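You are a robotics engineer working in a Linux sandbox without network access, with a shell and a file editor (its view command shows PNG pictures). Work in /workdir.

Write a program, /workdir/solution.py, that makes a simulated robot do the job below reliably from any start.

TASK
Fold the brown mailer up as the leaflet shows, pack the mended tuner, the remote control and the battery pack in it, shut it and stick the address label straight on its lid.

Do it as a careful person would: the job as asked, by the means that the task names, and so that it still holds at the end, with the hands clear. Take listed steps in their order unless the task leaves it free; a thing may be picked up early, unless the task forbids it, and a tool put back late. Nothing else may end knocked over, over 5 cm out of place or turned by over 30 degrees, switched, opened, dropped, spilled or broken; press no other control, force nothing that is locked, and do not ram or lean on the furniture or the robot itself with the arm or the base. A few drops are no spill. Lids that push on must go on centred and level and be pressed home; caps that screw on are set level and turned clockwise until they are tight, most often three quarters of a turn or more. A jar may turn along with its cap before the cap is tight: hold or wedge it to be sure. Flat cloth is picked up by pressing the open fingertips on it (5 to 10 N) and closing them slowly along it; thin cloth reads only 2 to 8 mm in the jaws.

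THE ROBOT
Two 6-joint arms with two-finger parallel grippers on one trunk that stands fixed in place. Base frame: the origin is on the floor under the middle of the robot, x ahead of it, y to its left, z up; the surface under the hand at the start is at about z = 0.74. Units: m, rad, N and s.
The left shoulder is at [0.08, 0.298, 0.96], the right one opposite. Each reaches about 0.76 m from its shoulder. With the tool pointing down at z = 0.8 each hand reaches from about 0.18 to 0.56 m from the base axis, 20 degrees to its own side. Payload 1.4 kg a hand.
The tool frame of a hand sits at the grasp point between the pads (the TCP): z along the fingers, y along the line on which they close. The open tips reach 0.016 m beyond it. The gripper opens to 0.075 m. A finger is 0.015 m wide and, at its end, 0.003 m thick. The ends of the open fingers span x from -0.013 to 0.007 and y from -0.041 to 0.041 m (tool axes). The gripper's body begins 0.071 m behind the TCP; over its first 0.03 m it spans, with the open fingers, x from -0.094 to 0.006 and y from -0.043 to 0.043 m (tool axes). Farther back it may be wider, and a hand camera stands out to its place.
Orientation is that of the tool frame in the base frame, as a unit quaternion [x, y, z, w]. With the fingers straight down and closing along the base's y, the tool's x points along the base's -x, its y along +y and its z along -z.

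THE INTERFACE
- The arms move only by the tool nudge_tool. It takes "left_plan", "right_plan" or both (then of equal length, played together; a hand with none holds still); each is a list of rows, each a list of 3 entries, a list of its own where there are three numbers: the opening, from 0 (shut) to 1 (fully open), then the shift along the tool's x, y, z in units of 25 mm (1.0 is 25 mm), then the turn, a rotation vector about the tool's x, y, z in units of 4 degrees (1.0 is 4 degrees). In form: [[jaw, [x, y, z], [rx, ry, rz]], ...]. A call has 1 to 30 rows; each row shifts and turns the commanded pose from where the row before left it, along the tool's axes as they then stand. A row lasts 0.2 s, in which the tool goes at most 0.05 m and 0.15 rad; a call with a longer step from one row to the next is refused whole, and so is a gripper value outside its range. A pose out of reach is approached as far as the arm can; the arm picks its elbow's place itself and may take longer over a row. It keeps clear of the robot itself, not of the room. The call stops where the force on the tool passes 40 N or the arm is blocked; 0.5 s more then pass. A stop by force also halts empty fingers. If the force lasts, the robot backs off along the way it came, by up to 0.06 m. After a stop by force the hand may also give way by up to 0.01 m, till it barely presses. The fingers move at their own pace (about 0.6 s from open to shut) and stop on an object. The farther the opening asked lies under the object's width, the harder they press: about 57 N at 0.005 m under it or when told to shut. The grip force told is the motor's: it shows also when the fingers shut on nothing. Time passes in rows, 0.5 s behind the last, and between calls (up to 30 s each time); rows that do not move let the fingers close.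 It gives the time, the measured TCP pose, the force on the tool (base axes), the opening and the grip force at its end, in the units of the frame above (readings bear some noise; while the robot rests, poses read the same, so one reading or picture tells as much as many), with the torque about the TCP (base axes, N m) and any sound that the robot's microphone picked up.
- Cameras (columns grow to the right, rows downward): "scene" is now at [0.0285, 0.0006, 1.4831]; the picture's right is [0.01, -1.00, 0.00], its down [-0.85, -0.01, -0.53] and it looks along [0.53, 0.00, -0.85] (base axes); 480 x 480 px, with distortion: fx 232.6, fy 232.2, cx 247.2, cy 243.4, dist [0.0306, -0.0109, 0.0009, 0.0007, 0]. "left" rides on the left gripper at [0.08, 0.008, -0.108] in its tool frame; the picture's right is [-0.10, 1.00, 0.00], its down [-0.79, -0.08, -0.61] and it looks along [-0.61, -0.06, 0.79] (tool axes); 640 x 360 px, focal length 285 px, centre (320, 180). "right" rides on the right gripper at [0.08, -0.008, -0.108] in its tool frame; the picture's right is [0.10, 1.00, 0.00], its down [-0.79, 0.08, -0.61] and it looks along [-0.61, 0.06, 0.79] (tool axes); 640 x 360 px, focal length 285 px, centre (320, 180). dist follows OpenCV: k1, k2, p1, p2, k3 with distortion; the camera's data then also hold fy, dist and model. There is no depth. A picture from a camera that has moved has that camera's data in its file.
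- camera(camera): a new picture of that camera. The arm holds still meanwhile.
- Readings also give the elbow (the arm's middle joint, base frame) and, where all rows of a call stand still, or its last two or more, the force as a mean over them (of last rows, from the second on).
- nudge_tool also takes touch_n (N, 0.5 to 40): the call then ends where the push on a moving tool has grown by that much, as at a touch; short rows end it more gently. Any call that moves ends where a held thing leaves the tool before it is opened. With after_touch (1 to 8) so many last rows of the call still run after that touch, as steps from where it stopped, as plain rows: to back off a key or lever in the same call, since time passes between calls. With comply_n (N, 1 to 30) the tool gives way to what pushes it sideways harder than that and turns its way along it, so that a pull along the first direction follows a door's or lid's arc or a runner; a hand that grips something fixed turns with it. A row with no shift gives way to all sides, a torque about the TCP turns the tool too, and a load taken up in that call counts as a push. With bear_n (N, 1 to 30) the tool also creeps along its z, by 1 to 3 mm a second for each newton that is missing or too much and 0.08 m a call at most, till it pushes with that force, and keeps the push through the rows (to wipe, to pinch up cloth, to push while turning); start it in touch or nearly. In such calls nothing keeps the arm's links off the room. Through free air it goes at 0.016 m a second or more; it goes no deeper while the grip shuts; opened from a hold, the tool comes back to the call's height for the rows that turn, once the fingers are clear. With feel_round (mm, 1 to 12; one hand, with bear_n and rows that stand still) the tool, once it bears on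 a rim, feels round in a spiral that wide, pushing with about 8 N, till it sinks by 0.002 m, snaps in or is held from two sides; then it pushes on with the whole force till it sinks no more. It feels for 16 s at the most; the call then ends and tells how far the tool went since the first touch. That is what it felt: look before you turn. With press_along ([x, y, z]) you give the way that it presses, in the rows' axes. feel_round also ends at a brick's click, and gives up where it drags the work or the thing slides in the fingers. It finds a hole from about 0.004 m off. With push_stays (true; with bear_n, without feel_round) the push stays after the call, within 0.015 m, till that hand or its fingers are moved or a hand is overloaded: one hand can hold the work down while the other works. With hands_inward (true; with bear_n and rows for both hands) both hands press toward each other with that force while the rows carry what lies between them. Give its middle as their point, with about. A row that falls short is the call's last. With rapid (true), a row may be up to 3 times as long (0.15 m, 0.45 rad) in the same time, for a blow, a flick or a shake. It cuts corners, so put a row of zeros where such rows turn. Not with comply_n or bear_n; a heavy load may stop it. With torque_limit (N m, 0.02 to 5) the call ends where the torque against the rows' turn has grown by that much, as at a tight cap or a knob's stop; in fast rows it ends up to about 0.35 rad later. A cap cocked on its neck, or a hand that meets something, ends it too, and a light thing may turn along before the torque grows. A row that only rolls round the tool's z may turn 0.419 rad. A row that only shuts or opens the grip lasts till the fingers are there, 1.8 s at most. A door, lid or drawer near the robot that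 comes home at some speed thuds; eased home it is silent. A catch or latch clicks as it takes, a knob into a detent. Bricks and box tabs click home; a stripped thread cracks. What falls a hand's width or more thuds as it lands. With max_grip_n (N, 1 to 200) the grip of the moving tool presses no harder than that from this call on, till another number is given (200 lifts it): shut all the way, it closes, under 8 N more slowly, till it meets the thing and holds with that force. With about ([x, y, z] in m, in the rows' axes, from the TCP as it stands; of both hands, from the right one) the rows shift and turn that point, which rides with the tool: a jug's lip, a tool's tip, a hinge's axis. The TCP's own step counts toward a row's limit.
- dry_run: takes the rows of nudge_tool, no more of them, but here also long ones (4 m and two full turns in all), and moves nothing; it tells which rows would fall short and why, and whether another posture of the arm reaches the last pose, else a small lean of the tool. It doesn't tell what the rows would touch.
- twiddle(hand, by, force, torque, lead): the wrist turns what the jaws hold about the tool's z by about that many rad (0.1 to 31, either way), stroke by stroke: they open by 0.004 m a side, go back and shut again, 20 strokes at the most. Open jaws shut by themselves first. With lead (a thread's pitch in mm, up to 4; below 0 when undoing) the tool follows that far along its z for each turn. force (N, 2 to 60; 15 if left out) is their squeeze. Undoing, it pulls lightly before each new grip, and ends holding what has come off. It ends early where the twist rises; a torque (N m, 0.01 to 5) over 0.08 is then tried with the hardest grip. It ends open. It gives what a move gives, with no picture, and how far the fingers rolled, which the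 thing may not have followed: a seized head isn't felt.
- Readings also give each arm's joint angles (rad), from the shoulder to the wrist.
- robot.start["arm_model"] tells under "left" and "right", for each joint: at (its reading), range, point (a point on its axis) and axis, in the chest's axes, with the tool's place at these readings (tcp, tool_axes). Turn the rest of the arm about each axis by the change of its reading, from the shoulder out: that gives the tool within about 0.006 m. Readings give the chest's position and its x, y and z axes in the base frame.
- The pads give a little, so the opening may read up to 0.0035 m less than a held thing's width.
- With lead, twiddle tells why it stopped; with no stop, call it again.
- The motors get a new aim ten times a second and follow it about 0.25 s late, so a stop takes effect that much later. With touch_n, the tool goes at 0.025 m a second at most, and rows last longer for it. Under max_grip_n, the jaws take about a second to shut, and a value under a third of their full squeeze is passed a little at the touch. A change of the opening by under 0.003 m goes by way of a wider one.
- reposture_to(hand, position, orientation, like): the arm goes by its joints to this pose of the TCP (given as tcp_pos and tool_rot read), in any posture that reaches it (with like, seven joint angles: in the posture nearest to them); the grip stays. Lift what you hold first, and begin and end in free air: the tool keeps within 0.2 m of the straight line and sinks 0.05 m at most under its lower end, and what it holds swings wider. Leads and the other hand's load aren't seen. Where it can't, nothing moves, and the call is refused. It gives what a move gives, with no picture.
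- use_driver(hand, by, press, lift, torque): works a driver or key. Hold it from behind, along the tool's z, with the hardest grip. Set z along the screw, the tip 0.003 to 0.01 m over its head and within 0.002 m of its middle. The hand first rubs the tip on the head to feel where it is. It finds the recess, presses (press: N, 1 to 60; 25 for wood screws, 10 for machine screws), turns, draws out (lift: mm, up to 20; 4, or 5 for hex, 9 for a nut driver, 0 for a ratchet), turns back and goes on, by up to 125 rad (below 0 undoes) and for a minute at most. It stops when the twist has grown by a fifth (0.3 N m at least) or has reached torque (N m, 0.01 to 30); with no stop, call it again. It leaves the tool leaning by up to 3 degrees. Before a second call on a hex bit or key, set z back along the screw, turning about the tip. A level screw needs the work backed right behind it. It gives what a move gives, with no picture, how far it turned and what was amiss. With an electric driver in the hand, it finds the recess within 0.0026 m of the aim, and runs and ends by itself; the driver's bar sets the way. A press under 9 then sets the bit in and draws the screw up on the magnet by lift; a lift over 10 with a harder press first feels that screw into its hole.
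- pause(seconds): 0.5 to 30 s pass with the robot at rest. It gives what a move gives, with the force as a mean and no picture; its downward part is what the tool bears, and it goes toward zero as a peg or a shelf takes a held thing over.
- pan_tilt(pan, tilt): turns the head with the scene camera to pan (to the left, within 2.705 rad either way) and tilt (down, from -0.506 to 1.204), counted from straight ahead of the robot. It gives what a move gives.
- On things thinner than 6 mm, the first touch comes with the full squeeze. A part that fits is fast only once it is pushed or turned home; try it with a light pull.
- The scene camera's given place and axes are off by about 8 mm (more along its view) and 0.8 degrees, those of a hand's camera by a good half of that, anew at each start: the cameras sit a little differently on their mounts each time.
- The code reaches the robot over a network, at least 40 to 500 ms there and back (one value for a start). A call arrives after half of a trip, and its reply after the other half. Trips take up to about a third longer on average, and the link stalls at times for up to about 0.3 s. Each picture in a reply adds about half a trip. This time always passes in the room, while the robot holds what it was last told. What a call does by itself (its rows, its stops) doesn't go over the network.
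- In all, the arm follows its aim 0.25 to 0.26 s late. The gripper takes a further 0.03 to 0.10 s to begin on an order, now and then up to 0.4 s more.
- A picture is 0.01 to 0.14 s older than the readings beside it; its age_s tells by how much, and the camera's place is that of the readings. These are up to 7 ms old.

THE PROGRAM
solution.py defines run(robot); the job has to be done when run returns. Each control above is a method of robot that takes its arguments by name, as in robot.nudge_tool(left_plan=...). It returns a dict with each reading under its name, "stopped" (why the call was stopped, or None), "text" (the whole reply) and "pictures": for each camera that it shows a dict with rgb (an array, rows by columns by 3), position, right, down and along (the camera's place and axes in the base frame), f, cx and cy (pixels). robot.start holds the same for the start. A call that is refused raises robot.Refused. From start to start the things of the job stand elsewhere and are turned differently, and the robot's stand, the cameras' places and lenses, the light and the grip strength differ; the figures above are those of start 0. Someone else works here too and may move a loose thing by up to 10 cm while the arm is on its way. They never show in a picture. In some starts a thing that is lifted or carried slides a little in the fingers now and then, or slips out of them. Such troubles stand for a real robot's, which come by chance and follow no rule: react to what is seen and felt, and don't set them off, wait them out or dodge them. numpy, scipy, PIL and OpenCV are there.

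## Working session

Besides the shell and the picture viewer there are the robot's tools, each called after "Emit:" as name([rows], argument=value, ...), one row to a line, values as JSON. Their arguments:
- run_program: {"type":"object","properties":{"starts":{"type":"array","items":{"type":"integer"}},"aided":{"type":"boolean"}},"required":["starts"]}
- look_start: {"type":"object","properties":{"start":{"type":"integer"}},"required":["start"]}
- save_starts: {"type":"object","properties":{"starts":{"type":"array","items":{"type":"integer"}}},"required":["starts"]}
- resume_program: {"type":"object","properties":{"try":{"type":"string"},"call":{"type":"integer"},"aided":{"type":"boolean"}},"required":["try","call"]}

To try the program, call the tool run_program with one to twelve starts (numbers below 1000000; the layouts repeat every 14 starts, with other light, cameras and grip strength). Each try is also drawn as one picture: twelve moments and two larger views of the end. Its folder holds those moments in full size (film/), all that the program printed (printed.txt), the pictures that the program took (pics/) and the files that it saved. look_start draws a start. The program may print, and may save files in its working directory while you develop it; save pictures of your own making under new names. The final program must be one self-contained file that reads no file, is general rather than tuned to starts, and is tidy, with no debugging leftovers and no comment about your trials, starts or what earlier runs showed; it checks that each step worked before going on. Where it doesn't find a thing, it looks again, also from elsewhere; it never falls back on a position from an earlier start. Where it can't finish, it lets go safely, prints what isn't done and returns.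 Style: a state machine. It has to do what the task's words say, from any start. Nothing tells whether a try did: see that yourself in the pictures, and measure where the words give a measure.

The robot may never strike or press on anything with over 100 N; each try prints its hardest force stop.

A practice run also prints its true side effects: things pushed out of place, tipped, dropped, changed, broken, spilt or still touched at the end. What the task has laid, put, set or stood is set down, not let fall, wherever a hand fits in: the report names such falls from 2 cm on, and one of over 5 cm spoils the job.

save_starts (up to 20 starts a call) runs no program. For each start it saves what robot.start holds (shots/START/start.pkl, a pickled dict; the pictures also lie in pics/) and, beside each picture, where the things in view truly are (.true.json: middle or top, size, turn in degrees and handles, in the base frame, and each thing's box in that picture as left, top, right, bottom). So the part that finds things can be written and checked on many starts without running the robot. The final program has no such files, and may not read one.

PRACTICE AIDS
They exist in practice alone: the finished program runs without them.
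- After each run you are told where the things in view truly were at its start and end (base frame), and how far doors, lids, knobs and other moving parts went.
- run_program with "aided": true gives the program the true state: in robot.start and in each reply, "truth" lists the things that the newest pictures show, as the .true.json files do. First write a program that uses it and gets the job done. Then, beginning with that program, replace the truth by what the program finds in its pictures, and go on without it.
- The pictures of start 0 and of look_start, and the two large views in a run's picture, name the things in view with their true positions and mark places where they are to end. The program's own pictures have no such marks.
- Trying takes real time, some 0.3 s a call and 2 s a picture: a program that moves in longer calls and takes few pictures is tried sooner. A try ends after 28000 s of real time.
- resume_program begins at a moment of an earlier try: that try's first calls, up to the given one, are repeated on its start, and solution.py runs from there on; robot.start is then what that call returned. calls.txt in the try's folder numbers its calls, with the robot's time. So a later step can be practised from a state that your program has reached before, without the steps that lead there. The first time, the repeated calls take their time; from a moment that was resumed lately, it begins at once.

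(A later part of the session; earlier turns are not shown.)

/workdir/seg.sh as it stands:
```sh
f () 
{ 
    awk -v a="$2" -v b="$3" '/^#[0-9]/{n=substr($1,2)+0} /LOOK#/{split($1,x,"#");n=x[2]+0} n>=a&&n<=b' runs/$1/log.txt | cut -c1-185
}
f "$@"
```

```bash
cd /workdir && cat src/g_walls.py
```

```text
# ---------------------------------------------------------------- the back and front walls

ONE_CARD = (0.0014, 0.0045)  # what the jaws read on one layer of card
SET_WALL = 54  # a wall that rests steeper than this has been bent far over
WALL_SWING = ((15, 32, -22), (30, 28, -15), (50, 22, -5), (70, 10, 14), (86, 0, 30))  # back wall, wing and slant of the fingers


def holds(arm, widths):
    return widths[0] < arm.width < widths[1]


class Walls(Bench):
    wall_is_set = False

    def side_is_up(self, arm):
        return self.folds["outer", arm.side] > 20

    def by_wing(self, arm, back, lid, wing, slant, jaw=0.0, push=(0, 0, 0), out=0.0, u=0.192):
        """A pinch on the hand's own wing of the lid, the fingers slanting toward the wall."""
        s, out = arm.side, out - 0.014
        pose = self.on(("wing", s), {"back": back, "lid": lid, ("wing", s): wing},
                       (u + out * sind(slant), s * (0.135 + out * cosd(slant)), CARD / 2), ori(-s * (90 + slant), 90, -s * 90), jaw)
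        return pose.but(push=self.box.R @ vec(*push))

    def at_wing_edge(self, tilt, deg, along=0.0, down=0.0, beyond=0.0, above=0.0):
        """The left hand's outer finger against the edge of its wing, bent by deg, pushing along the card."""
        ray, normal = vec(0, cosd(deg), sind(deg)), vec(0, -sind(deg), cosd(deg))
        push = crease_moment(deg, 0.114) / 0.065 * normal * (along > 0) - along * ray - down * Z
        return {self.left: self.at(vec(0.208, 0.092, 0.002 + above) + (0.065 + beyond) * ray, rot(X, -tilt) @ ori(0, 18), JAW_MAX, push, 1)}

    def on_flat_lid(self):
        return self.at((0.195, -0.025, 0.005), ori(45, 33))

    def square_blank(self):
        self.drag(self.flat_place, 0.05, 0.11, 0.004)
        return "bend_wing"

    def bend_wing(self):
        """The right hand holds the lid down. The left one lifts the wing's edge by friction, till a fingertip fits under it."""
        left, right = self.both
        edge = self.at_wing_edge
        self.move({right: self.on_flat_lid().but(0.05 * Z), **edge(10, 0, beyond=0.01, above=0.06)}, speed=0.2)
        self.locate(LEFT_WING)
        self.hold_down(right, self.on_flat_lid(), 14)
        for force in (8, 9, 7, 8, 10, 6) * 2:
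            if self.folds[LEFT_WING] > 4:
                break
            self.move(edge(10, 0, beyond=0.008, above=0.025), edge(10, 0, beyond=0.006, above=0.01))
            self.move(edge(10, 0, beyond=0.006), speed=0.02)
            self.move(*[edge(10, 0, along, down) for along, down in ((1, 0), (1, 7), (2, 0), (2, 7), (force - 1, 5), (force, 2))], speed=0.04)
            self.move(edge(10, 15, force), edge(8, 34, force))
            slipped = (left.goal.p - left.now.p) @ self.box.R[:, 1] > 0.015
            self.move(edge(10, 16, 3.0), edge(10, 16, beyond=0.012))
            if slipped:
                self.locate(LEFT_WING)
            else:
                self.folds[LEFT_WING] = 6
        require(self.folds[LEFT_WING] > 4, "the wing's edge could not be lifted from the table")
        if self.folds[LEFT_WING] < 27:
            self.move(edge(22, 0, beyond=0.005, above=0.012))
            self.move(edge(22, 0, beyond=0.002), speed=0.02)
            self.move(edge(22, 0, 2, beyond=-0.002), edge(22, 12, 4, beyond=-0.003, above=-0.008), speed=0.04, rest=0)
            self.move(edge(20, 35, 3, above=-0.012), edge(15, 62, 1, above=-0.02), speed=0.07)
            self.catch_up([left])
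            self.move(edge(15, 30, beyond=0.015))
            self.folds[LEFT_WING] = 27
        return "take_wing"

    def take_wing(self):
        left, right = self.both
        self.move({left: self.by_wing(left, 0, 0, 35, -25, 0.04, out=0.05)}, speed=0.2)
        self.locate(LEFT_WING)
        require(self.folds[LEFT_WING] > 15, "the wing does not stay bent")
        bent = max(35, self.folds[LEFT_WING])
        self.move({left: self.by_wing(left, 0, 0, bent, -25, 0.04, out=0.045).but(-0.015 * Z)})
        self.move({left: self.by_wing(left, 0, 0, bent, -25, 0.03, out=0.02).but(-0.003 * Z)},
                  {left: self.by_wing(left, 0, 0, bent, -25, 0.012).but(0.002 * Z)}, speed=0.05)
        self.move({left: self.by_wing(left, 0, 0, 35, -25)}, speed=0.03, rest=6, max_grip_n=25)
        require(holds(left, ONE_CARD), "the wing is not between the fingers")
        self.folds[LEFT_WING] = 33
        self.let_up(right)
        return "raise_back_wall"

    def retake_wing(self):
        """A hand takes its wing where the half-raised back wall holds it in the air."""
        self.wall_is_set = self.folds["back"] > SET_WALL
        arm = self.right if self.wall_is_set and self.box.yaw < self.fold_place.yaw else self.left

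        def round_wing(jaw, out=0.0):
            back, lid = self.folds["back"], self.folds["lid"]
            slant = np.interp(back + lid, *np.transpose(WALL_SWING)[::2])
            return {arm: self.by_wing(arm, back, lid, max(self.folds["wing", arm.side], 44 - 0.8 * (back + lid), -5), slant, jaw, out=out)}

        if not self.wall_is_set:
            self.drag(Frame(self.flat_place.o + 0.02 * X, 0), 0.0, 0.11, 0.004)
        self.move({arm: self.at((0.02, arm.side * 0.24, 0.17), ori(-arm.side * 70, 45), 0.06)}, round_wing(0.06, 0.06), speed=0.15)
        self.locate("back", "lid")
        self.move(round_wing(0.06, 0.05), round_wing(0.05 if self.wall_is_set else 0.03), speed=0.06)
        self.grip([arm], 0.0, 60 if self.wall_is_set else 25, rest=6)
        require(holds(arm, ONE_CARD), "the wing is not between the fingers")
        if not self.wall_is_set:
            return "raise_back_wall"
        if arm is self.right:
            return "raise_front_wall"
        self.slide([arm], self.fold_place)
        return "set_back_wall"

    def raise_back_wall(self):
        """The left hand swings lid and wall up by the wing while the right one holds the floor."""
        left, right = self.both

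        def on_floor():
            return self.at((-0.015, 0.04, 0.005), ori(55, 32))

        self.move({right: on_floor().but(0.03 * Z)}, speed=0.2)
        self.hold_down(right, on_floor(), 14)
        self.move(*[{left: self.by_wing(left, back, min(10, back / 3), wing, slant, push=1.8 * vec(-sind(back), 0, cosd(back)))}
                    for back, wing, slant in WALL_SWING if back > self.folds["back"]], speed=0.06, max_grip_n=12)
        self.move({left: self.by_wing(left, 84, 3, 0, 30, push=(-1.5, 0, -4))}, max_grip_n=60, rest=3)
        require(holds(left, ONE_CARD), "the wing slipped from the fingers")
        self.folds.update({"back": 82, "lid": 5, LEFT_WING: 2})
        self.let_up(right)
        return "set_back_wall"

    def set_back_wall(self):
        """Held by both wings the wall is bent far over, to stay up, and the lid a little back, out of the sides' way."""
        left, right = self.both

        def wings(back, lid, push=(0, 0, 0)):
            return {left: self.by_wing(left, back, lid, min(lid, 0), 30, push=push), right: self.by_wing(right, back, lid, 0, max(24, 0.29 * (back + lid)), push=push)}

        def open_at(out):
            return {right: self.by_wing(right, self.folds["back"], self.folds["lid"], 0, 28, 0.06, out=out)}

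        self.move({right: self.at((-0.03, -0.1, 0.1), ori(55, 35, 30), 0.06)}, open_at(0.06), speed=0.15)
        self.locate("back")
        self.move(open_at(0.05), open_at(0), speed=0.08)
        self.grip([right], 0.0, 60, rest=5)
        require(all(holds(arm, ONE_CARD) for arm in self.both), "a wing is not between the fingers")
        self.move(wings(80, 0))
        if not self.wall_is_set:
            self.box = Frame([0.405, *self.fold_place.o[1:]], self.fold_place.yaw)
            self.move(wings(80, 0), speed=0.06)
            self.folds["back"] = 72
            self.locate("back")
            self.move(wings(85, 3, (-1.5, 0, -5)), wings(100, 8, (-2, 0, -5)), wings(118, 6, (-1.5, 0, -3.5)), wings(136, 7, (-1, 0, -2.8)), speed=0.06, rest=4)
            self.move(wings(130, -26, (-1, 0, -4)), speed=0.05, rest=3)
            self.move(wings(110, -10, (-1, 0, -2)), wings(88, -6), speed=0.06)
        self.box = self.fold_place
        self.move(wings(88, -6, (0.4, 0, 0)), speed=0.06)
        self.move({left: self.by_wing(left, 86, -7, 0, 30, 0.06)}, rest=4, max_grip_n=200)
        self.move({left: self.by_wing(left, 88, -7, 0, 25, 0.06, out=0.052)}, {left: self.at((-0.03, 0.17, 0.15), ori(-75, 40), JAW_MAX)}, speed=0.15)
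        self.folds.update({"back": 84, "lid": -7, LEFT_WING: -3})
        return "raise_front_wall"

    def raise_front_wall(self):
        """The right hand lifts its side of the mailer by the wing, so that the left one can take the front wall and turn it up."""
        left, right = self.both

        def lifted(deg, down=0.0):
            pivot, turn = self.box.out((0, 0.16, 0)), rot(self.box.R[:, 0], -deg)
            return {right: Pose(pivot + turn @ (level.p - pivot), turn @ level.R, 0.0, -down * Z)}

        def under(u, z, tilt, jaw=JAW_MAX):
            return {left: self.at((u, 0.03, z), rot(Y, -tilt) @ ori(-90, 38), jaw, finger=-1)}

        def wall_at(deg, jaw=0.0, down=0.0, radius=0.044):
            v, pitch = (0.07, 15) if self.side_is_up(left) else (0.04, 38)
            return {left: self.at((-0.064 - radius * cosd(deg), v, 0.002 + radius * sind(deg)), rot(Y, deg - 90) @ ori(-90, pitch), jaw, -down * Z)}

        self.box = self.wall_place
        level = self.by_wing(right, 80, -2, 0, 23)
        for _ in range(3):
            self.move(lifted(6), lifted(0), speed=0.06)
            self.move(under(-0.16, 0.11, 15), speed=0.2)
            self.locate("front", "back")
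            if self.folds["front"] > 28:
                self.move(wall_at(max(40, self.folds["front"]), 0.05, radius=0.09), {**lifted(0, 3), **wall_at(48, 0.03)}, speed=0.06)
            else:
                self.move(lifted(22), speed=0.06)
                self.move(under(-0.165, 0.055, 18), under(-0.158, 0.022, 26), speed=0.08)
                self.move(under(-0.135, 0.013, 42), under(-0.104, 0.013, 46), under(-0.102, 0.015, 46, 0.044), speed=0.05)
                self.move({**lifted(10), **under(-0.096, 0.022, 46, 0.016)}, {**lifted(0, 3), **wall_at(46)}, speed=0.04, max_grip_n=40)
            self.move(wall_at(48), rest=4, max_grip_n=40)
            if holds(left, (ONE_CARD[0], 0.01)):
                break
            self.move({**lifted(0), **under(-0.17, 0.05, 30, 0.04)})
        require(holds(left, (ONE_CARD[0], 0.01)), "the front wall is not between the fingers")
        self.move(wall_at(60, down=2), wall_at(75, down=3), wall_at(92, down=4), speed=0.06, max_grip_n=200)
        require(holds(left, (ONE_CARD[0], 0.01)), "the front wall slipped from the fingers")
        self.move({right: self.by_wing(right, 78, -3, 0, 23, 0.07)}, rest=3)
        self.move({right: self.by_wing(right, 80, -3, 10, 23, 0.07, out=0.055)}, {right: self.at((0.01, -0.19, 0.13), ori(70, 48, 20), 0.06)}, speed=0.15)
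        self.folds.update({"front": 86, "back": 71})
        self.locate("front", "back")
        require(self.folds["back"] > SET_WALL, "the back wall does not stay up")
        self.slide_home(left, self.fold_place)
        self.bear_on(left, 8)
        return "hold_right_ears"
```

```bash
cd /workdir && cat src/a_motion.py
```

```text
import re
from collections import Counter, namedtuple
from contextlib import suppress
from copy import copy

import cv2
import numpy as np
from scipy import ndimage
from scipy.optimize import least_squares
from scipy.spatial import KDTree
from scipy.spatial.transform import Rotation

# ---------------------------------------------------------------- geometry

X, Y, Z = np.eye(3)
HANDS = ("left", "right")
DOWN = np.diag([-1.0, 1.0, -1.0])
TIP = np.array([0.0, 0.0, 0.016])  # end of the fingers in the tool frame
JAW_MAX = 0.075


def vec(*v):
    return np.array(v, float)


def unit(v):
    return np.asarray(v, float) / np.linalg.norm(v)


def expm(w):
    return cv2.Rodrigues(np.asarray(w, float))[0]


def logm(R):
    return Rotation.from_matrix(R).as_rotvec()


def rot(axis, deg):
    return expm(unit(axis) * np.radians(deg))


def sind(deg):
    return np.sin(np.radians(deg))


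def cosd(deg):
    return np.cos(np.radians(deg))


def wrap(deg, period=360.0):
    return (deg + period / 2) % period - period / 2


def ori(yaw=0.0, pitch=0.0, roll=0.0):
    """Fingers down, leaned by pitch toward the heading yaw, then rolled about themselves."""
    return rot(Z, yaw) @ rot(Y, -pitch) @ DOWN @ rot(Z, roll)


def corners(low, high):
    return np.stack(np.meshgrid(*zip(low, high)), -1).reshape(-1, len(low))


def rod(a, b, radius):
    """Points that span a rod with round ends."""
    ball = radius * np.array([unit(np.subtract(way, 1)) for way in np.ndindex(3, 3, 3) if way != (1, 1, 1)])
    return np.vstack([a + ball, b + ball])


def newton_step(misses, x, size=1e-5):
    """One Gauss-Newton step toward the least squares of misses(x)."""
    r = misses(x)
    J = np.array([misses(x + size * e) - r for e in np.eye(len(x))]).T / size
    return x - np.linalg.lstsq(J, r, rcond=None)[0]


class Failed(Exception):
    """A step did not work."""


def require(condition, otherwise):
    if not condition:
        raise Failed(otherwise)


# ---------------------------------------------------------------- arms

JOINTS = [0, 1, 3, 4, 5, 6]
STIFFNESS = vec(80, 80, 80, 10, 10, 10)  # N m / rad
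LAG = vec(0, 0, 0, 0.45, 0.45, 0.45)  # rows by which the wrist follows later than the arm
PLAY = np.radians([0.22, 0.09, 0.0, 0.04, 0.09, 0.08])  # by which a link trails its motor
# An arm's errors: link angles minus motor readings (6), shift of the tool (3), shift and turn of the camera's mount (6).
ERROR_GUESS = np.r_[np.radians([0.0, 0.0, 0.4, 0.0, 0.0, 0.0]), np.zeros(9)]
ERROR_SPREAD = np.r_[np.radians([0.5, 0.5, 0.5, 3.0, 3.0, 3.0]), [0.002] * 3, [0.004] * 3, [0.008] * 3]
MIDDLE_POSTURE = vec(0.0, 0.55, 1.5, 0.9, 1.57, 0.0)
LIMIT_MARGIN = 0.10
MOST_STRAIN = vec(0.093, 0.27)  # m, rad; a hand that trails its aim by much more counts as blocked
WRIST, CAMERA = vec(-0.044, 0, -0.185), vec(0.08, 0, -0.124)  # from the fingertips, in the tool's axes
FINGER = (((0.007, 0), (-0.007, 0), (-0.04, 0.037), (-0.06, 0.051), (-0.06, 0.085), (0.007, 0.085)),  # x and depth behind the tip
          ((-0.06, 0.051), (-0.094, 0.062), (-0.094, 0.085), (-0.06, 0.085)))


def off_beam(p, R):
    """The nearest place ahead of p at which a hand's camera and wrist clear the beam that carries the arms."""
    needs = [0.15 + np.sqrt(radius ** 2 - max(0, z - 0.89) ** 2) - x
             for (x, _, z), radius in ((p + R @ CAMERA, 0.043), (p + R @ WRIST, 0.062)) if z < 0.89 + radius]
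    return p + max([0, *needs]) * X


class Pose:
    """Where the fingertips are to be, the opening, and the force that they are to exert."""

    def __init__(self, p, R, jaw=0.0, push=(0, 0, 0)):
        self.p, self.R, self.jaw, self.push = np.array(p, float), R, jaw, np.array(push, float)

    def but(self, by=(0, 0, 0), jaw=None, push=(0, 0, 0)):
        return Pose(self.p + by, self.R, self.jaw if jaw is None else jaw, push)

    def toward(self, other, s):
        return Pose(self.p + s * (other.p - self.p), self.R @ expm(s * logm(self.R.T @ other.R)),
                    self.jaw + s * (other.jaw - self.jaw), self.push + s * (other.push - self.push))


class Arm:
    def __init__(self, start, hand):
        model, chest = start["arm_model"][hand], np.array(start["chest position"])
        self.hand = hand
        self.side = 1 if hand == "left" else -1
        self.q0 = np.array(model["at"])[JOINTS]
        self.limits = np.array(model["range"])[JOINTS] + [LIMIT_MARGIN, -LIMIT_MARGIN]
        self.limits[2, 0] = 0.42  # the elbow stays bent
        self.points = np.array(model["point"])[JOINTS] + chest
        self.axes = np.array([unit(model["axis"][j]) for j in JOINTS])
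        self.R0 = Rotation.from_matrix(np.array(model["tool_axes"]).T).as_matrix()
        self.p0 = np.array(model["tcp"]) + chest + self.R0 @ TIP
        self.read(start)
        self.sent, self.aim_known = Pose(self.p0 - self.R0 @ TIP, self.R0, self.width), True
        self.way = np.zeros(6)
        self.set_errors(ERROR_GUESS)
        self.miss = 0.0
        self.q_goal = self.drawn = self.q.copy()
        self.goal = Pose(*self.true_fk(self.q)[:2], self.width)

    def read(self, reply):
        self.q = np.array(reply[self.hand + "_joint angles"])[JOINTS]
        self.width = reply[self.hand + "_gripper_width"]
        self.force = np.array(reply[self.hand + "_ft_force"])

    def aim_is_reading(self, reply):
        self.sent = Pose(reply[self.hand + "_tcp_pos"], Rotation.from_quat(reply[self.hand + "_tool_rot"]).as_matrix(), self.sent.jaw)
        self.aim_known = False

    def chain(self, q):
        """Fingertip place and tool axes, and a point and the direction of each joint's axis."""
        R, t = np.eye(3), np.zeros(3)
        points, axes = np.zeros((6, 3)), np.zeros((6, 3))
        for i in range(6):
            points[i], axes[i] = R @ self.points[i] + t, R @ self.axes[i]
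            R = R @ expm(self.axes[i] * (q[i] - self.q0[i]))
            t = points[i] - R @ self.points[i]
        return R @ self.p0 + t, R @ self.R0, points, axes

    def fk(self, q):
        """Fingertip place, tool axes and Jacobian as the robot itself reckons them."""
        p, R, points, axes = self.chain(q)
        a, r = axes.T, (p - points).T
        return p, R, np.concatenate([a[[1, 2, 0]] * r[[2, 0, 1]] - a[[2, 0, 1]] * r[[1, 2, 0]], a])

    def set_errors(self, errors):
        self.errors, self.offset, self.mount = errors, errors[:6], errors[9:]
        self.shift = errors[6:9] + self.fk(MIDDLE_POSTURE)[0] - self.fk(MIDDLE_POSTURE + self.offset)[0]

    def true_fk(self, q):
        p, R, J = self.fk(q + self.offset)
        return p + self.shift, R, J

    def solve(self, p, R, q=None):
        """Joint readings that bring the fingertips to a pose, and by how much they miss it."""
        q = (self.q_goal if q is None else q).copy()
        weight = vec(1, 1, 1, 0.1, 0.1, 0.1)
        for _ in range(60):
            pc, Rc, J = self.true_fk(q)
            e = weight * np.r_[p - pc, logm(R @ Rc.T)]
            J = weight[:, None] * J
            dq = np.linalg.solve(J.T @ J + 2e-5 * np.eye(6), J.T @ e)
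            stuck = ((q <= self.limits[:, 0]) & (dq < 0)) | ((q >= self.limits[:, 1]) & (dq > 0))
            if stuck.any():
                J[:, stuck] = 0
                dq = np.linalg.solve(J.T @ J + 2e-5 * np.eye(6), J.T @ e)
            if np.abs(dq).max() < 1e-4:
                break
            q = np.clip(q + dq * min(1.0, 0.3 / np.abs(dq).max()), *self.limits.T)
        return q, np.linalg.norm(e)

    def reaches(self, pose):
        """Whether the hand can take a pose with the elbow well bent, clear of the beam that carries the arms."""
        if (pose.p + pose.R @ WRIST)[0] < 0.215 or (pose.p + pose.R @ CAMERA)[0] < 0.19:
            return False
        q, miss = self.solve(pose.p, pose.R, self.facing(pose.p))
        return miss < 0.001 and q[2] > 0.6

    def by_joints(self, pose):
        """A way to a pose on which the joints turn evenly, so that it stays within reach, and the hand does not sink."""
        last, lowest = self.solve(pose.p, pose.R, self.facing(pose.p))[0], min(self.goal.p[2], pose.p[2])
        way = [Pose(*self.true_fk(q)[:2], pose.jaw) for q in np.linspace(self.q_goal, last, 12)]
        return [step.but(max(0, lowest - step.p[2]) * Z) for step in way]

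    def facing(self, p):
        """The middle posture, turned toward a point."""
        return MIDDLE_POSTURE + np.radians([self.bearing(p), 0, 0, 0, 0, 0])

    def bearing(self, p):
        return np.degrees(np.arctan2(p[1] - self.points[0, 1], p[0] - self.points[0, 0]))

    def friction(self, q):
        """How far each joint trails its aim (rad); the shoulder's share grows with its load."""
        shoulder = np.clip(0.0165 + 0.016 * np.sin(q[1]), 0.010, 0.031)
        return vec(0.005, shoulder, 0.0175, 0.015, 0.0125, 0.0125) + PLAY

    @property
    def now(self):
        return Pose(*self.true_fk(self.q - PLAY * self.way)[:2], self.goal.jaw)

    def parts(self):
        """The arm as it stands, as convex clouds of points."""
        p, R, points, axes = self.chain(self.q + self.offset)
        wrist = p + R @ WRIST
        shoulder, elbow, forearm = [point + axes[3] * (axes[3] @ (wrist - point)) for point in points[1:4]]
        hand = [[(x, s * (self.width / 2 + thick), -d) for x, d in profile for thick in (0, 0.003 + 0.28 * d)] for s in (1, -1) for profile in FINGER]
        hand += [corners((-0.096, -0.05, -0.125), (0.008, 0.05, -0.075)), rod(WRIST, vec(-0.044, 0, -0.13), 0.036),
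                 rod(vec(-0.02, 0, -0.138), CAMERA, 0.014), rod(CAMERA, CAMERA + [0.01, 0, -0.015], 0.028)]
        parts = [p + np.array(part) @ R.T for part in hand]
        parts += [rod(wrist, wrist + self.side * 0.07 * axes[4], 0.042), rod(wrist, forearm, 0.048), rod(forearm, elbow, 0.05), rod(elbow, shoulder, 0.06)]
        return [part + self.shift for part in parts]

    def aims(self, poses, lead):
        """Aims for a run of poses; each joint's aim leads by its friction and by the push asked for."""
        aims = []
        if not self.goal.push.any():
            self.drawn = self.q - PLAY * self.way
        for pose in poses:
            q, miss = self.solve(pose.p, pose.R)
            self.miss = max(self.miss, miss)
            J = self.fk(q)[2]
            give = J[:3].T @ pose.push / STIFFNESS
            give /= max(1.0, *np.linalg.norm((J @ give).reshape(2, 3), axis=1) / MOST_STRAIN)
            change = q + 0.2 * give - self.drawn
            moving = np.abs(change) > 0.002
            self.way = np.where(moving, np.sign(change), self.way)
            self.drawn = self.drawn + change * moving
            aim = np.clip(q + lead * self.way * self.friction(q) + give + LAG * (q - self.q_goal), *(self.limits + [-0.03, 0.03]).T)
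            p, R, _ = self.fk(aim)
            aims.append(Pose(off_beam(p, R) - R @ TIP, R, pose.jaw))
            self.q_goal, self.goal = q, pose
        return aims

    def row(self, aim):
        shift = self.sent.R.T @ (aim.p - self.sent.p)
        turn = np.degrees(logm(self.sent.R.T @ aim.R))
        self.sent = aim
        return [float(np.clip(aim.jaw / JAW_MAX, 0, 1)), (shift / 0.025).tolist(), (turn / 4).tolist()]


def between(first, keys, shift, turn, load=np.inf):
    """Fills in steps between keys, each {arm: Pose}, so that none is longer than the bounds."""
    last, steps = dict(first), []
    for key in keys:
        n = 1
        for arm, pose in key.items():
            was = last[arm]
            size = max(np.linalg.norm(pose.p - was.p) / shift, np.linalg.norm(logm(was.R.T @ pose.R)) / turn,
                       np.linalg.norm(pose.push - was.push) / load)
            n = max(n, int(np.ceil(size - 1e-6)))
        steps += [{arm: was.toward(key.get(arm, was), i / n) for arm, was in last.items()} for i in range(1, n + 1)]
        last.update(key)
    return steps


class Body:
    def __init__(self, robot):
        self.robot = robot
        self.arms = {hand: Arm(robot.start, hand) for hand in HANDS}
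        self.left, self.right = self.arms["left"], self.arms["right"]
        self.both = (self.left, self.right)
        self.reply = robot.start
        self.clicks, self.still = 0, False

    def other(self, arm):
        return self.right if arm is self.left else self.left

    def take(self, reply):
        self.reply = reply
        self.clicks += sum(line.count("click") for line in reply["text"].splitlines() if line.startswith("heard"))
        for arm in self.both:
            arm.read(reply)
            if "commanded pose is now the measured one" in reply["text"] or arm.hand + " hand out of reach" in reply["text"]:
                arm.aim_is_reading(reply)

    def agree_on_aims(self):
        """After a stop or a row that fell short the robot's aim is known only roughly, so it is set anew."""
        for arm in self.both:
            if not arm.aim_known:
                with suppress(self.robot.Refused):
                    reply = self.robot.reposture_to(hand=arm.hand, position=arm.sent.p.tolist(), like=self.reply[arm.hand + "_joint angles"],
                                                    orientation=Rotation.from_matrix(arm.sent.R).as_quat().tolist())
                    arm.aim_known = True
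                    self.take(reply)

    def move(self, *keys, speed=0.12, rest=1, lead=1.0, **options):
        """Goes through keys, each {arm: Pose}; the arms of one key arrive together."""
        arms = [arm for arm in self.arms.values() if any(arm in key for key in keys)]
        steps = between({arm: arm.goal for arm in arms}, keys, 0.2 * speed, min(0.1, 0.02 + speed), min(2.5, 40 * speed))
        steps += steps[-1:] * rest
        for i in range(0, len(steps), 26):
            aims = zip(*[arm.aims([step[arm] for step in steps[i:i + 26]], lead) for arm in arms])
            self.play([dict(zip(arms, aim)) for aim in aims], options)

    def settle(self):
        """Waits till the arms have stopped swinging."""
        for _ in range(5):
            if self.still:
                return
            before = [arm.q for arm in self.both]
            self.take(self.robot.pause(seconds=0.5))
            self.still = np.allclose(before, [arm.q for arm in self.both], atol=0.0065)

    def regain_aims(self):
        """A jolt can shift the robot's aim untold, so an empty hand that rests far from its goal is sent there anew."""
        for arm in self.both:
            goal, off = arm.goal, np.linalg.norm(arm.now.p - arm.true_fk(arm.q_goal)[0])
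            if off > 0.027 and not goal.push.any() and abs(arm.width - goal.jaw) < 0.0012:
                self.rest_here([arm])
                self.move({arm: goal}, speed=0.05)

    def rest_here(self, arms):
        for arm in arms:
            arm.aim_is_reading(self.reply)
            arm.q_goal, arm.goal = arm.q.copy(), arm.now
        self.agree_on_aims()

    def catch_up(self, arms, within=0.004):
        """Hands that friction has held back pull harder, till they are level with their goals."""
        for _ in range(3):
            behind = {arm: (arm.goal.p - arm.now.p) * [1, 1, 0] for arm in arms}
            if max(np.linalg.norm(lag) for lag in behind.values()) < within:
                return
            self.move({arm: arm.goal.but(push=arm.goal.push + np.clip(170 * lag, -3, 3)) for arm, lag in behind.items()}, speed=0.03)

    def grip(self, arms, jaw, force=200, rest=3):
        """Sets the opening of some hands, which otherwise go on as they are."""
        self.move({arm: arm.goal.but(jaw=jaw, push=arm.goal.push) for arm in arms}, rest=rest, max_grip_n=force)

    def play(self, aims, options):
        """Sends aims as rows. Goes on gently after the fingers have lost touch, and once after a jolt; any other stop fails the step."""
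        self.still, jolts = False, 0
        while aims:
            before = {arm: arm.sent for arm in self.both}
            aims = between({arm: arm.sent for arm in aims[0]}, aims, 0.049, 0.148)
            plans = {arm.hand + "_plan": [arm.row(aim[arm]) for aim in aims[:30]] for arm in aims[0]}
            self.take(self.robot.nudge_tool(**plans, **options))
            stopped, stop = self.reply["stopped"], re.search(r"stopped in row (\d+).*(left the tool|passed its limit)", self.reply["text"])
            self.agree_on_aims()
            jolts += bool(stop) and stop[2] != "left the tool"
            if stop and jolts < 2:
                aims = [{**before, **aim} for aim in aims[int(stop[1]) - 1:]]
                aims[:1] = between({arm: arm.sent.but(jaw=aim.jaw) for arm, aim in aims[0].items()}, aims[:1], 0.007, 0.06)
            elif stopped:
                for arm in self.both:
                    arm.q_goal, arm.goal = arm.q.copy(), arm.now
                raise Failed(f"the arms were {stopped}")
            else:
                aims = aims[30:]
```

```bash
cd /workdir && cat src/e_bench.py src/z_machine.py
```

```text
# ---------------------------------------------------------------- working at the mailer

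TABLE = 0.74
WINGS = LEFT_WING, RIGHT_WING = ("wing", 1), ("wing", -1)


class Bench(Body):
    def __init__(self, robot):
        super().__init__(robot)
        self.head, self.box, self.folds = None, None, dict.fromkeys(PANELS, 0.0)
        self.fast = {}  # the folds that can no longer move
        self.gains = dict.fromkeys((*HANDS, "scene"), np.ones(3))  # of red, green and blue, by camera
        self.visits, self.failures = Counter(), Counter()  # by state

    def parked(self, arm):
        return Pose([0.28, arm.side * 0.42, 1.0], ori(arm.side * 20, 12), JAW_MAX)

    def park(self):
        self.move({arm: self.parked(arm) for arm in self.both}, speed=0.2)

    def look(self, arm=None):
        """A picture from a hand or from the head, with the robot's own parts marked."""
        if not self.still:
            self.settle()
            self.regain_aims()
            self.settle()
        name = arm.hand if arm else "scene"
        picture = self.robot.camera(camera=name)["pictures"][name]
        view = HandView(picture, arm) if arm else View(picture)
        view.balance(self.gains[name])
        if self.head and not arm:
            view.p, view.R = self.head
        grey = view.rgb[..., 0] < 1.5 * view.rgb[..., 2] + 10
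        view.robot = grown(silhouette(view, [SLAB] + self.left.parts() + self.right.parts()), 8 if arm else 3) & grey
        return view

    def measure_colours(self, camera, views):
        """Takes the colour cast out of a camera's pictures, by the flat blank that some of them show."""
        card = self.box.patch((-0.06, 0.24), (-0.09, 0.09), CARD)
        self.gains[camera] = CARD_COLOUR / np.median(np.vstack([view.samples(card, view.raw) for view in views]), 0)
        for view in views:
            view.balance(self.gains[camera])

    def viewpoint(self, arm, target, turn, pitch, roll, distance):
        """A pose in which the hand's camera looks at a point, pitched no further than the arm needs."""
        for more in range(0, 60, 5):
            R = ori(arm.bearing(target) + arm.side * turn, pitch + more, arm.side * roll)
            pose = Pose(target - R @ (CAMERA + distance * unit([-0.61, 0, 0.79])), R, JAW_MAX)
            pose.p += [max(0, 0.2 - (pose.p + R @ CAMERA)[0], 0.22 - (pose.p + R @ WRIST)[0]), 0, max(0, target[2] + 0.05 - pose.p[2])]
            if arm.reaches(pose):
                break
        return pose

    def find_blank(self):
        """The head looks for the flat blank; gives its picture."""
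        self.park()
        for pan, tilt in ((0.0, 1.05), (0.15, 1.15), (-0.15, 0.95)):
            self.take(self.robot.pan_tilt(pan=pan, tilt=tilt))
            self.head, self.box, self.still = None, Frame([0.35, 0, TABLE], 0), False
            view = self.look()
            self.measure_colours("scene", [view])
            self.box = match_creases(view, self.box, 0.2, np.arange(-50, 51, 2))[0]
            self.measure_colours("scene", [view])
            if read_blank(view, self.box):
                return view
        raise Failed("the flat mailer is not to be seen")

    def measure_arms(self):
        """Each hand's camera looks at the blank from several sides, which tells where the fingers truly are."""
        views = {arm: [] for arm in self.both}
        for arm in self.both:
            nearer = min(0, 0.4 * arm.side * self.box.o[1]) * vec(1, -arm.side, 0) + 0.01 * self.failures["survey"] * X
            for u, v, *outlook in ((0.0, 0.0, 15, -15, -10, 0.26), (0.01, 0.03, -25, 5, 20, 0.22), (0.03, 0.0, 5, -10, 70, 0.22),
                                   (0.0, -0.05, 5, 20, 0, 0.23), (0.11, 0.02, 25, 0, -20, 0.24), (0.02, 0.08, 30, -10, -40, 0.21)):
                self.move({arm: self.viewpoint(arm, self.box.out([u, arm.side * v, 0]) + nearer, *outlook)}, speed=0.18)
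                views[arm].append(self.look(arm))
            self.measure_colours(arm.hand, views[arm])
            self.move({arm: arm.goal.but(by=0.08 * Z)}, {arm: self.parked(arm)}, speed=0.2)
        read = [view for arm in self.both for view in read_hand_views(views[arm], self.box)]
        self.box = fit_arms(read, self.box, {arm: find_fingertips(views[arm]) for arm in self.both})
        require(len(agreeing(read, self.box)) >= 8, "the two hands' pictures of the mailer do not agree")

    def measure_head(self, earlier):
        """Places the head's camera by the blank, which must not have moved since an earlier picture; gives the new one."""
        view = self.look()
        require(read_blank(view, self.box) and np.median(np.abs(line_misses(view, self.box, earlier.seen))) < 0.6,
                "the mailer moved while the arms were measured")
        self.head = view.p, view.R
        return view

    def match_mailer(self, reach, guesses):
        """All cameras look where the mailer lies and how its panels stand, searching from guessed folds by {panel: degrees either way}."""
        views = [self.look(arm) for arm in (*self.both, None)]
        reach = {panel: deg for panel, deg in reach.items() if panel not in self.fast}
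        frame, folds, fit = max((track_mailer(views, self.box, {**guess, **self.fast}, reach) for guess in guesses), key=lambda found: found[2])
        require(fit > 0.2, "the mailer does not look as it should")
        self.box = frame
        self.folds.update({panel: folds[panel] for panel in ("lid", *WINGS, *reach)} | self.fast)
        return views

    def locate(self, *loose, within=0.05):
        """Looks at the mailer; the loose panels may stand well off where they are expected."""
        before = self.box
        self.match_mailer({"back": 6} | {panel: {"back": 12, "front": 12, "lid": 18}.get(panel, 32) for panel in loose}, [self.folds])
        require(np.linalg.norm(self.box.o - before.o) < within, "the mailer has moved")

    # -- poses and small skills

    def at(self, p, R, jaw=0.0, push=(0, 0, 0), finger=0):
        """A pose given in the mailer's axes; with finger 1 or -1, p is the place of that fingertip."""
        R = self.box.R @ R
        return Pose(self.box.out(p) - finger * jaw / 2 * R[:, 1], R, jaw, self.box.R @ vec(*push))

    def on(self, panel, folds, p, R, jaw=0.0, push=(0, 0, 0), finger=0):
        """A pose given on the flat blank, carried along with a panel."""
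        turn, shift = placement(panel, folds)
        return self.at(turn @ vec(*p) + shift, turn @ R, jaw, turn @ vec(*push), finger)

    def hold_down(self, arm, pose, force):
        self.move({arm: pose.but(0.012 * Z)}, speed=0.15)
        self.move({arm: pose}, speed=0.025)
        self.move({arm: pose.but(push=-force * Z)})

    def let_up(self, arm, height=0.03):
        self.move({arm: arm.goal.but()}, {arm: arm.goal.but(height * Z)})

    def let_go(self, arms, jaw):
        """Hands ease off where they are and open."""
        self.move({arm: arm.now for arm in arms}, lead=0)
        self.move({arm: arm.goal.but(jaw=jaw) for arm in arms}, rest=3, lead=0, max_grip_n=200)

    def lies_at(self, goal, distance=0.012, angle=4):
        return np.linalg.norm(goal.o - self.box.o) < distance and abs(goal.yaw - self.box.yaw) < angle

    def slide(self, arms, goal, down=0.0):
        """Hands that have hold of the mailer slide it to a frame."""
        start = self.box
        grips = {arm: (start.into(arm.goal.p), start.R.T @ arm.goal.R, arm.goal.jaw, -down * Z) for arm in arms}
        keys = []
        for share in np.linspace(0.2, 1, 5):
            self.box = start.toward(goal, share)
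            keys.append({arm: self.at(*grip) for arm, grip in grips.items()})
        self.move(*keys, speed=0.07)

    def slide_home(self, arm, goal):
        """A hand that has hold of the mailer slides it till it is seen to lie at a frame."""
        for _ in range(3):
            if self.lies_at(goal):
                return
            self.slide([arm], goal)
            self.locate()

    def bear_on(self, arm, force):
        """A hand that has hold of the mailer presses it on the table."""
        self.move({arm: arm.goal.but(push=-0.6 * force * Z)}, speed=0.04)
        self.move({arm: arm.goal.but(arm.now.p - arm.goal.p, push=-force * Z)})

    def drag(self, goal, u, v, z):
        """Both hands press on the mailer, one each side of its middle, and slide it to a frame."""
        def spot(arm, share):
            return self.box.toward(goal, share).out([u, arm.side * v, z])

        def hands(share, up=0.0, down=0.0, pull=0.0):
            return {arm: Pose(spot(arm, share) + up * Z, ori(-arm.side * 60, 24), 0.0,
                              pull * unit(spot(arm, share + 0.01) - spot(arm, share)) - down * Z) for arm in self.both}

        for _ in range(3):
            if self.lies_at(goal):
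                return
            self.move(hands(0, 0.06), speed=0.2)
            self.locate()
            self.move(hands(0, 0.012))
            self.move(hands(0), hands(0, down=4), speed=0.025)
            self.move(*[hands(share, down=4, pull=2) for share in np.linspace(0, 1, 6)], speed=0.06)
            self.catch_up(self.both)
            self.move(hands(1), hands(1, 0.07))
            self.box = goal
            self.locate(within=0.2)
        require(self.lies_at(goal, 0.02, 7), "the mailer could not be slid into place")


# ---------------------------------------------------------------- the state machine
# Each state is a method that gives the name of the next one. A state that fails leads to release and assess,
# which go back to the state that fits what is seen.

MOST_VISITS, MOST_FAILURES, MOST_FAILURES_IN_ALL = 20, 5, 14
CARRYING_PANELS = ("front", "back", "lid", *[(name, s) for name in ("outer", "top") for s in (1, -1)])


class Job(Label):
    surveyed = False

    def step(self, state):
        self.visits[state] += 1
        try:
            require(self.visits[state] <= MOST_VISITS, "it gets no further")
            return getattr(self, state)()
        except (Failed, ValueError, self.robot.Refused) as trouble:
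            print(f"{state}: {trouble}")
        self.failures[state] += 1
        if state == "give_up":
            return "done"
        return "release" if self.failures[state] < MOST_FAILURES and sum(self.failures.values()) < MOST_FAILURES_IN_ALL else "give_up"

    def survey(self):
        first_view = self.find_blank()
        self.measure_arms()
        view = self.measure_head(first_view)
        self.goods = {thing: self.seek(thing, self.left, TABLE, view) for thing in BERTHS}
        self.map_table(view)
        self.choose_places()
        self.surveyed = True
        return "make_room"

    def release(self):
        """The hands ease off, let go of all but the label, back away and park; one that holds the mailer goes last."""
        self.rest_here(self.both)
        if self.carried:
            with suppress(Failed):
                self.take_back()
        for arm in sorted(self.both, key=lambda arm: holds(arm, (ONE_CARD[0], THREE_CARDS[1]))):
            if np.linalg.norm(arm.goal.p - self.parked(arm).p) > 0.05:
                jaw = 0.0 if self.peeled_from and arm is self.right else min(arm.width + 0.025, JAW_MAX)
                self.move({arm: arm.goal.but(jaw=jaw)}, rest=4, lead=0, max_grip_n=200)
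                back = arm.goal.but(0.005 * Z - 0.08 * arm.goal.R[:, 2])
                self.move({arm: back}, {arm: back.but(np.clip(TABLE + 0.18 - back.p[2], 0.01, 0.07) * Z)}, speed=0.06)
                self.move(*[{arm: pose} for pose in arm.by_joints(self.parked(arm).but(jaw=jaw))])
        return "check_feeder" if self.peeled_from else "assess" if self.surveyed else "survey"

    def assess(self):
        """All cameras look how far the mailer is folded, now that its panels are free to spring back."""
        sprung = {panel: min(deg, 75 if panel in WINGS or "ear" in panel[0] else 45) for panel, deg in self.folds.items()}
        guesses = [dict(self.folds), sprung, {**sprung, "back": min(self.folds["back"], 70)}]
        with suppress(Failed):
            self.match_mailer({}, guesses)
        turn = 60 - 12 * ((self.visits["assess"] - 1) % 3)
        self.move({arm: Pose(self.box.o + (-0.04, arm.side * 0.27, 0.17), ori(-arm.side * turn, 25), JAW_MAX) for arm in self.both}, speed=0.2)
        self.match_mailer(dict.fromkeys(CARRYING_PANELS, 50), guesses)
        self.match_mailer({panel: 8 if panel in CARRYING_PANELS else 20 if panel in WINGS and self.goods else 70 for panel in HINGED}, [self.folds])
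        self.park()
        return self.folding_state() if self.rolling_hand else self.closing_state()

    def folding_state(self):
        arm, folds = self.rolling_hand, self.folds
        if folds["outer", arm.side] > 80 and folds["top", arm.side] + folds["inner", arm.side] > 150:
            return "finish_side" if self.clicks >= (2 if self.failures["latch_side"] < 2 else 1) else "retake_side"
        if arm is self.right:
            return "change_sides"
        return "retake_wing" if folds["back"] + folds["lid"] > 12 else "make_room"

    def closing_state(self):
        if self.goods:
            return "reach_in" if self.lies_at(self.packing_place, 0.025, 8) else "turn_tray"
        if "lid" in self.fast:
            return "turn_parcel"
        if self.folds["lid"] < 54:
            return "bend_lid_wings"
        return "return_to_lid" if folded("tuck", self.folds, 0.329 * X)[0] > -0.075 else "lift_lid"

    def give_up(self):
        self.release()
        return "done"

    def left_undone(self):
        if self.rolling_hand:
            yield "the mailer is not folded up"
        for thing in self.goods:
            yield f"the {thing.name} is not packed"
        if "lid" not in self.fast:
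            yield "the lid is not shut"
        if not self.label_is_straight:
            yield "the address label is not stuck straight on the lid"


def run(robot):
    job, state = Job(robot), "survey"
    while state != "done":
        state = job.step(state)
    undone = list(job.left_undone())
    print("Not done: " + "; ".join(undone) if undone else "The mailer is folded, packed, shut and labelled.")
```

```bash
cd /workdir && bash seg.sh 110_start112 130 175 | cut -c1-220; grep -n "^ *15[5-9]\|^ *16[01]" runs/110_start112/calls.txt | cut -c1-200
```

```text
   LOOK#133 set_back_wall+11 q0.45 0.5s mv(-5,2,0) err(-1,-0,0.5) B=82/81
#134 set_back_wall+12: (367,3)y1  | re(-1,-2,-5)F(4,-2,-2)
#135 set_back_wall+13: (364,3)y0 rw=-2 | re(-2,-2,-4)F(-2,-1,1)w2.1
#136 set_back_wall+15: (355,2)y1 B=74 rw=-0 | le(0,-1,3)F(-4,-3,3)w2.1 re(-3,-2,-7)F(-5,3,2)w2.1
#137 set_back_wall+18: (382,-1)y-2 B=68 Lid=10 | le(-4,0,1)F(-2,0,1)w2.1 re(-8,-1,-9)F(-5,1,0)w2.1
   LOOK#141 set_back_wall+20 q0.43 0.5s mv(-24,-1,-0) err(0,-1,0.4) B=68/68
#142 set_back_wall+21: (380,-5)y-5 lbe=-6 rbe=-6 lw=3 rw=-2 | le(-5,2,2)F(1,4,8)w2.1 re(-9,-2,-6)F(2,-3,4)w2.1
   !! miss left 9 [  10   31  102   53   37 -112]
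#143 set_back_wall+22: (385,-10)y0 t1 Lid=-30 lbe=-1 rbe=-1 lw=-23 rw=2 | le(-7,-5,3)F(-4,2,4)w2.1 re(1,-7,-9)F(-4,0,4)w2.1
   !! miss left 4 [  6  47  76  68  29 -92]
#144 set_back_wall+23: (387,-7)y-1 B=94 Lid=-12 lw=-6 rw=1 | le(-2,-3,6)F(-4,-2,2)w2.1 re(-2,-5,-5)F(-6,2,2)w2.1
   !! miss left 2 [  5  64  43  82  29 -92]
#145 set_back_wall+25: (425,-3)y-1 B=76 Lid=4 lw=-4 | le(-6,-2,5)F(-7,-1,0)w2.1 re(-7,-2,-6)F(-5,2,1)w2.1
#146 set_back_wall+26: (436,-2)y-2 t1 B=80 Lid=1 rw=-1 | le(-2,0,-2)F(7,0,0)
   !! miss left 3 [  8  15 110  39  53 -62]
#147 set_back_wall+27: (437,-2)y-3 t1  | le(-3,-1,0)F(3,1,0)
## raise_front_wall call 147 t 256 18:09:50
#148 raise_front_wall+18: (449,1)y-16 t2 Lid=-4 ro=2 | re(-1,-4,-6)F(1,0,2)w2.1
#149 raise_front_wall+19: (449,2)y-16 t2  | le(-4,0,-3)F(3,-1,-1)
   LOOK#153 raise_front_wall+20 q0.40 0.6s mv(9,2,-4) err(3,-3,-1.1) F=1/0 B=81/81
#154 raise_front_wall+24: (452,22)y-14 t18 B=76 lfe=1 rfe=1 ro=0 rw=0 | re(2,1,5)F(-1,0,1)w2.1
#155 raise_front_wall+25: (454,21)y-14 t20 B=72 lfe=4 lo=2 | le(-3,1,-2)F(1,0,2)
   !! stopped in row 7 (left hand): the force on the tool passed its limit at 40 N (the readings are from after the stop); the commanded pose is now the measured one
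   !! stopped in row 6 (left hand): the force on the tool passed its limit at 40 N (the readings are from after the stop); the commanded pose is now the measured one
#161 raise_front_wall+26: (455,21)y-13 t19 B=74 Lid=-5 lfe=1 | le(0,0,0)F(-1,-1,0)
raise_front_wall: the arms were stopped in row 6 (left hand): the force on the tool passed its limit at 40 N (the readings are from after the stop); the commanded pose is now the measur
## FAILED raise_front_wall
## release call 165 t 277 18:10:16
#168 release+9: (455,21)y-13 t19  | le(0,1,0)F(0,0,1)
#169 release+11: (455,21)y-13 t19  | le(-1,0,0)F(0,-2,-3)
#171 release+12: (455,21)y-13 t19  | le(0,-2,-2)F(0,-2,-2)
#172 release+9: (447,38)y-10 B=69 | re(2,-1,0)F(-2,-1,-2)
   !! miss right 8 [  8  44  37  82  44 -50]
#173 release+11: (447,38)y-10  | re(-1,-1,3)F(5,1,2)
#174 release+12: (447,38)y-10 lo=0 | re(0,-1,-1)F(3,1,3)
## assess call 174 t 304 18:10:38
155:155 268.2 s nudge_tool
156:156 270.3 s nudge_tool
157:157 271.3 s reposture_to
158:158 272.2 s reposture_to
159:159 274.0 s nudge_tool
160:160 274.9 s reposture_to
161:161 275.9 s reposture_to
```

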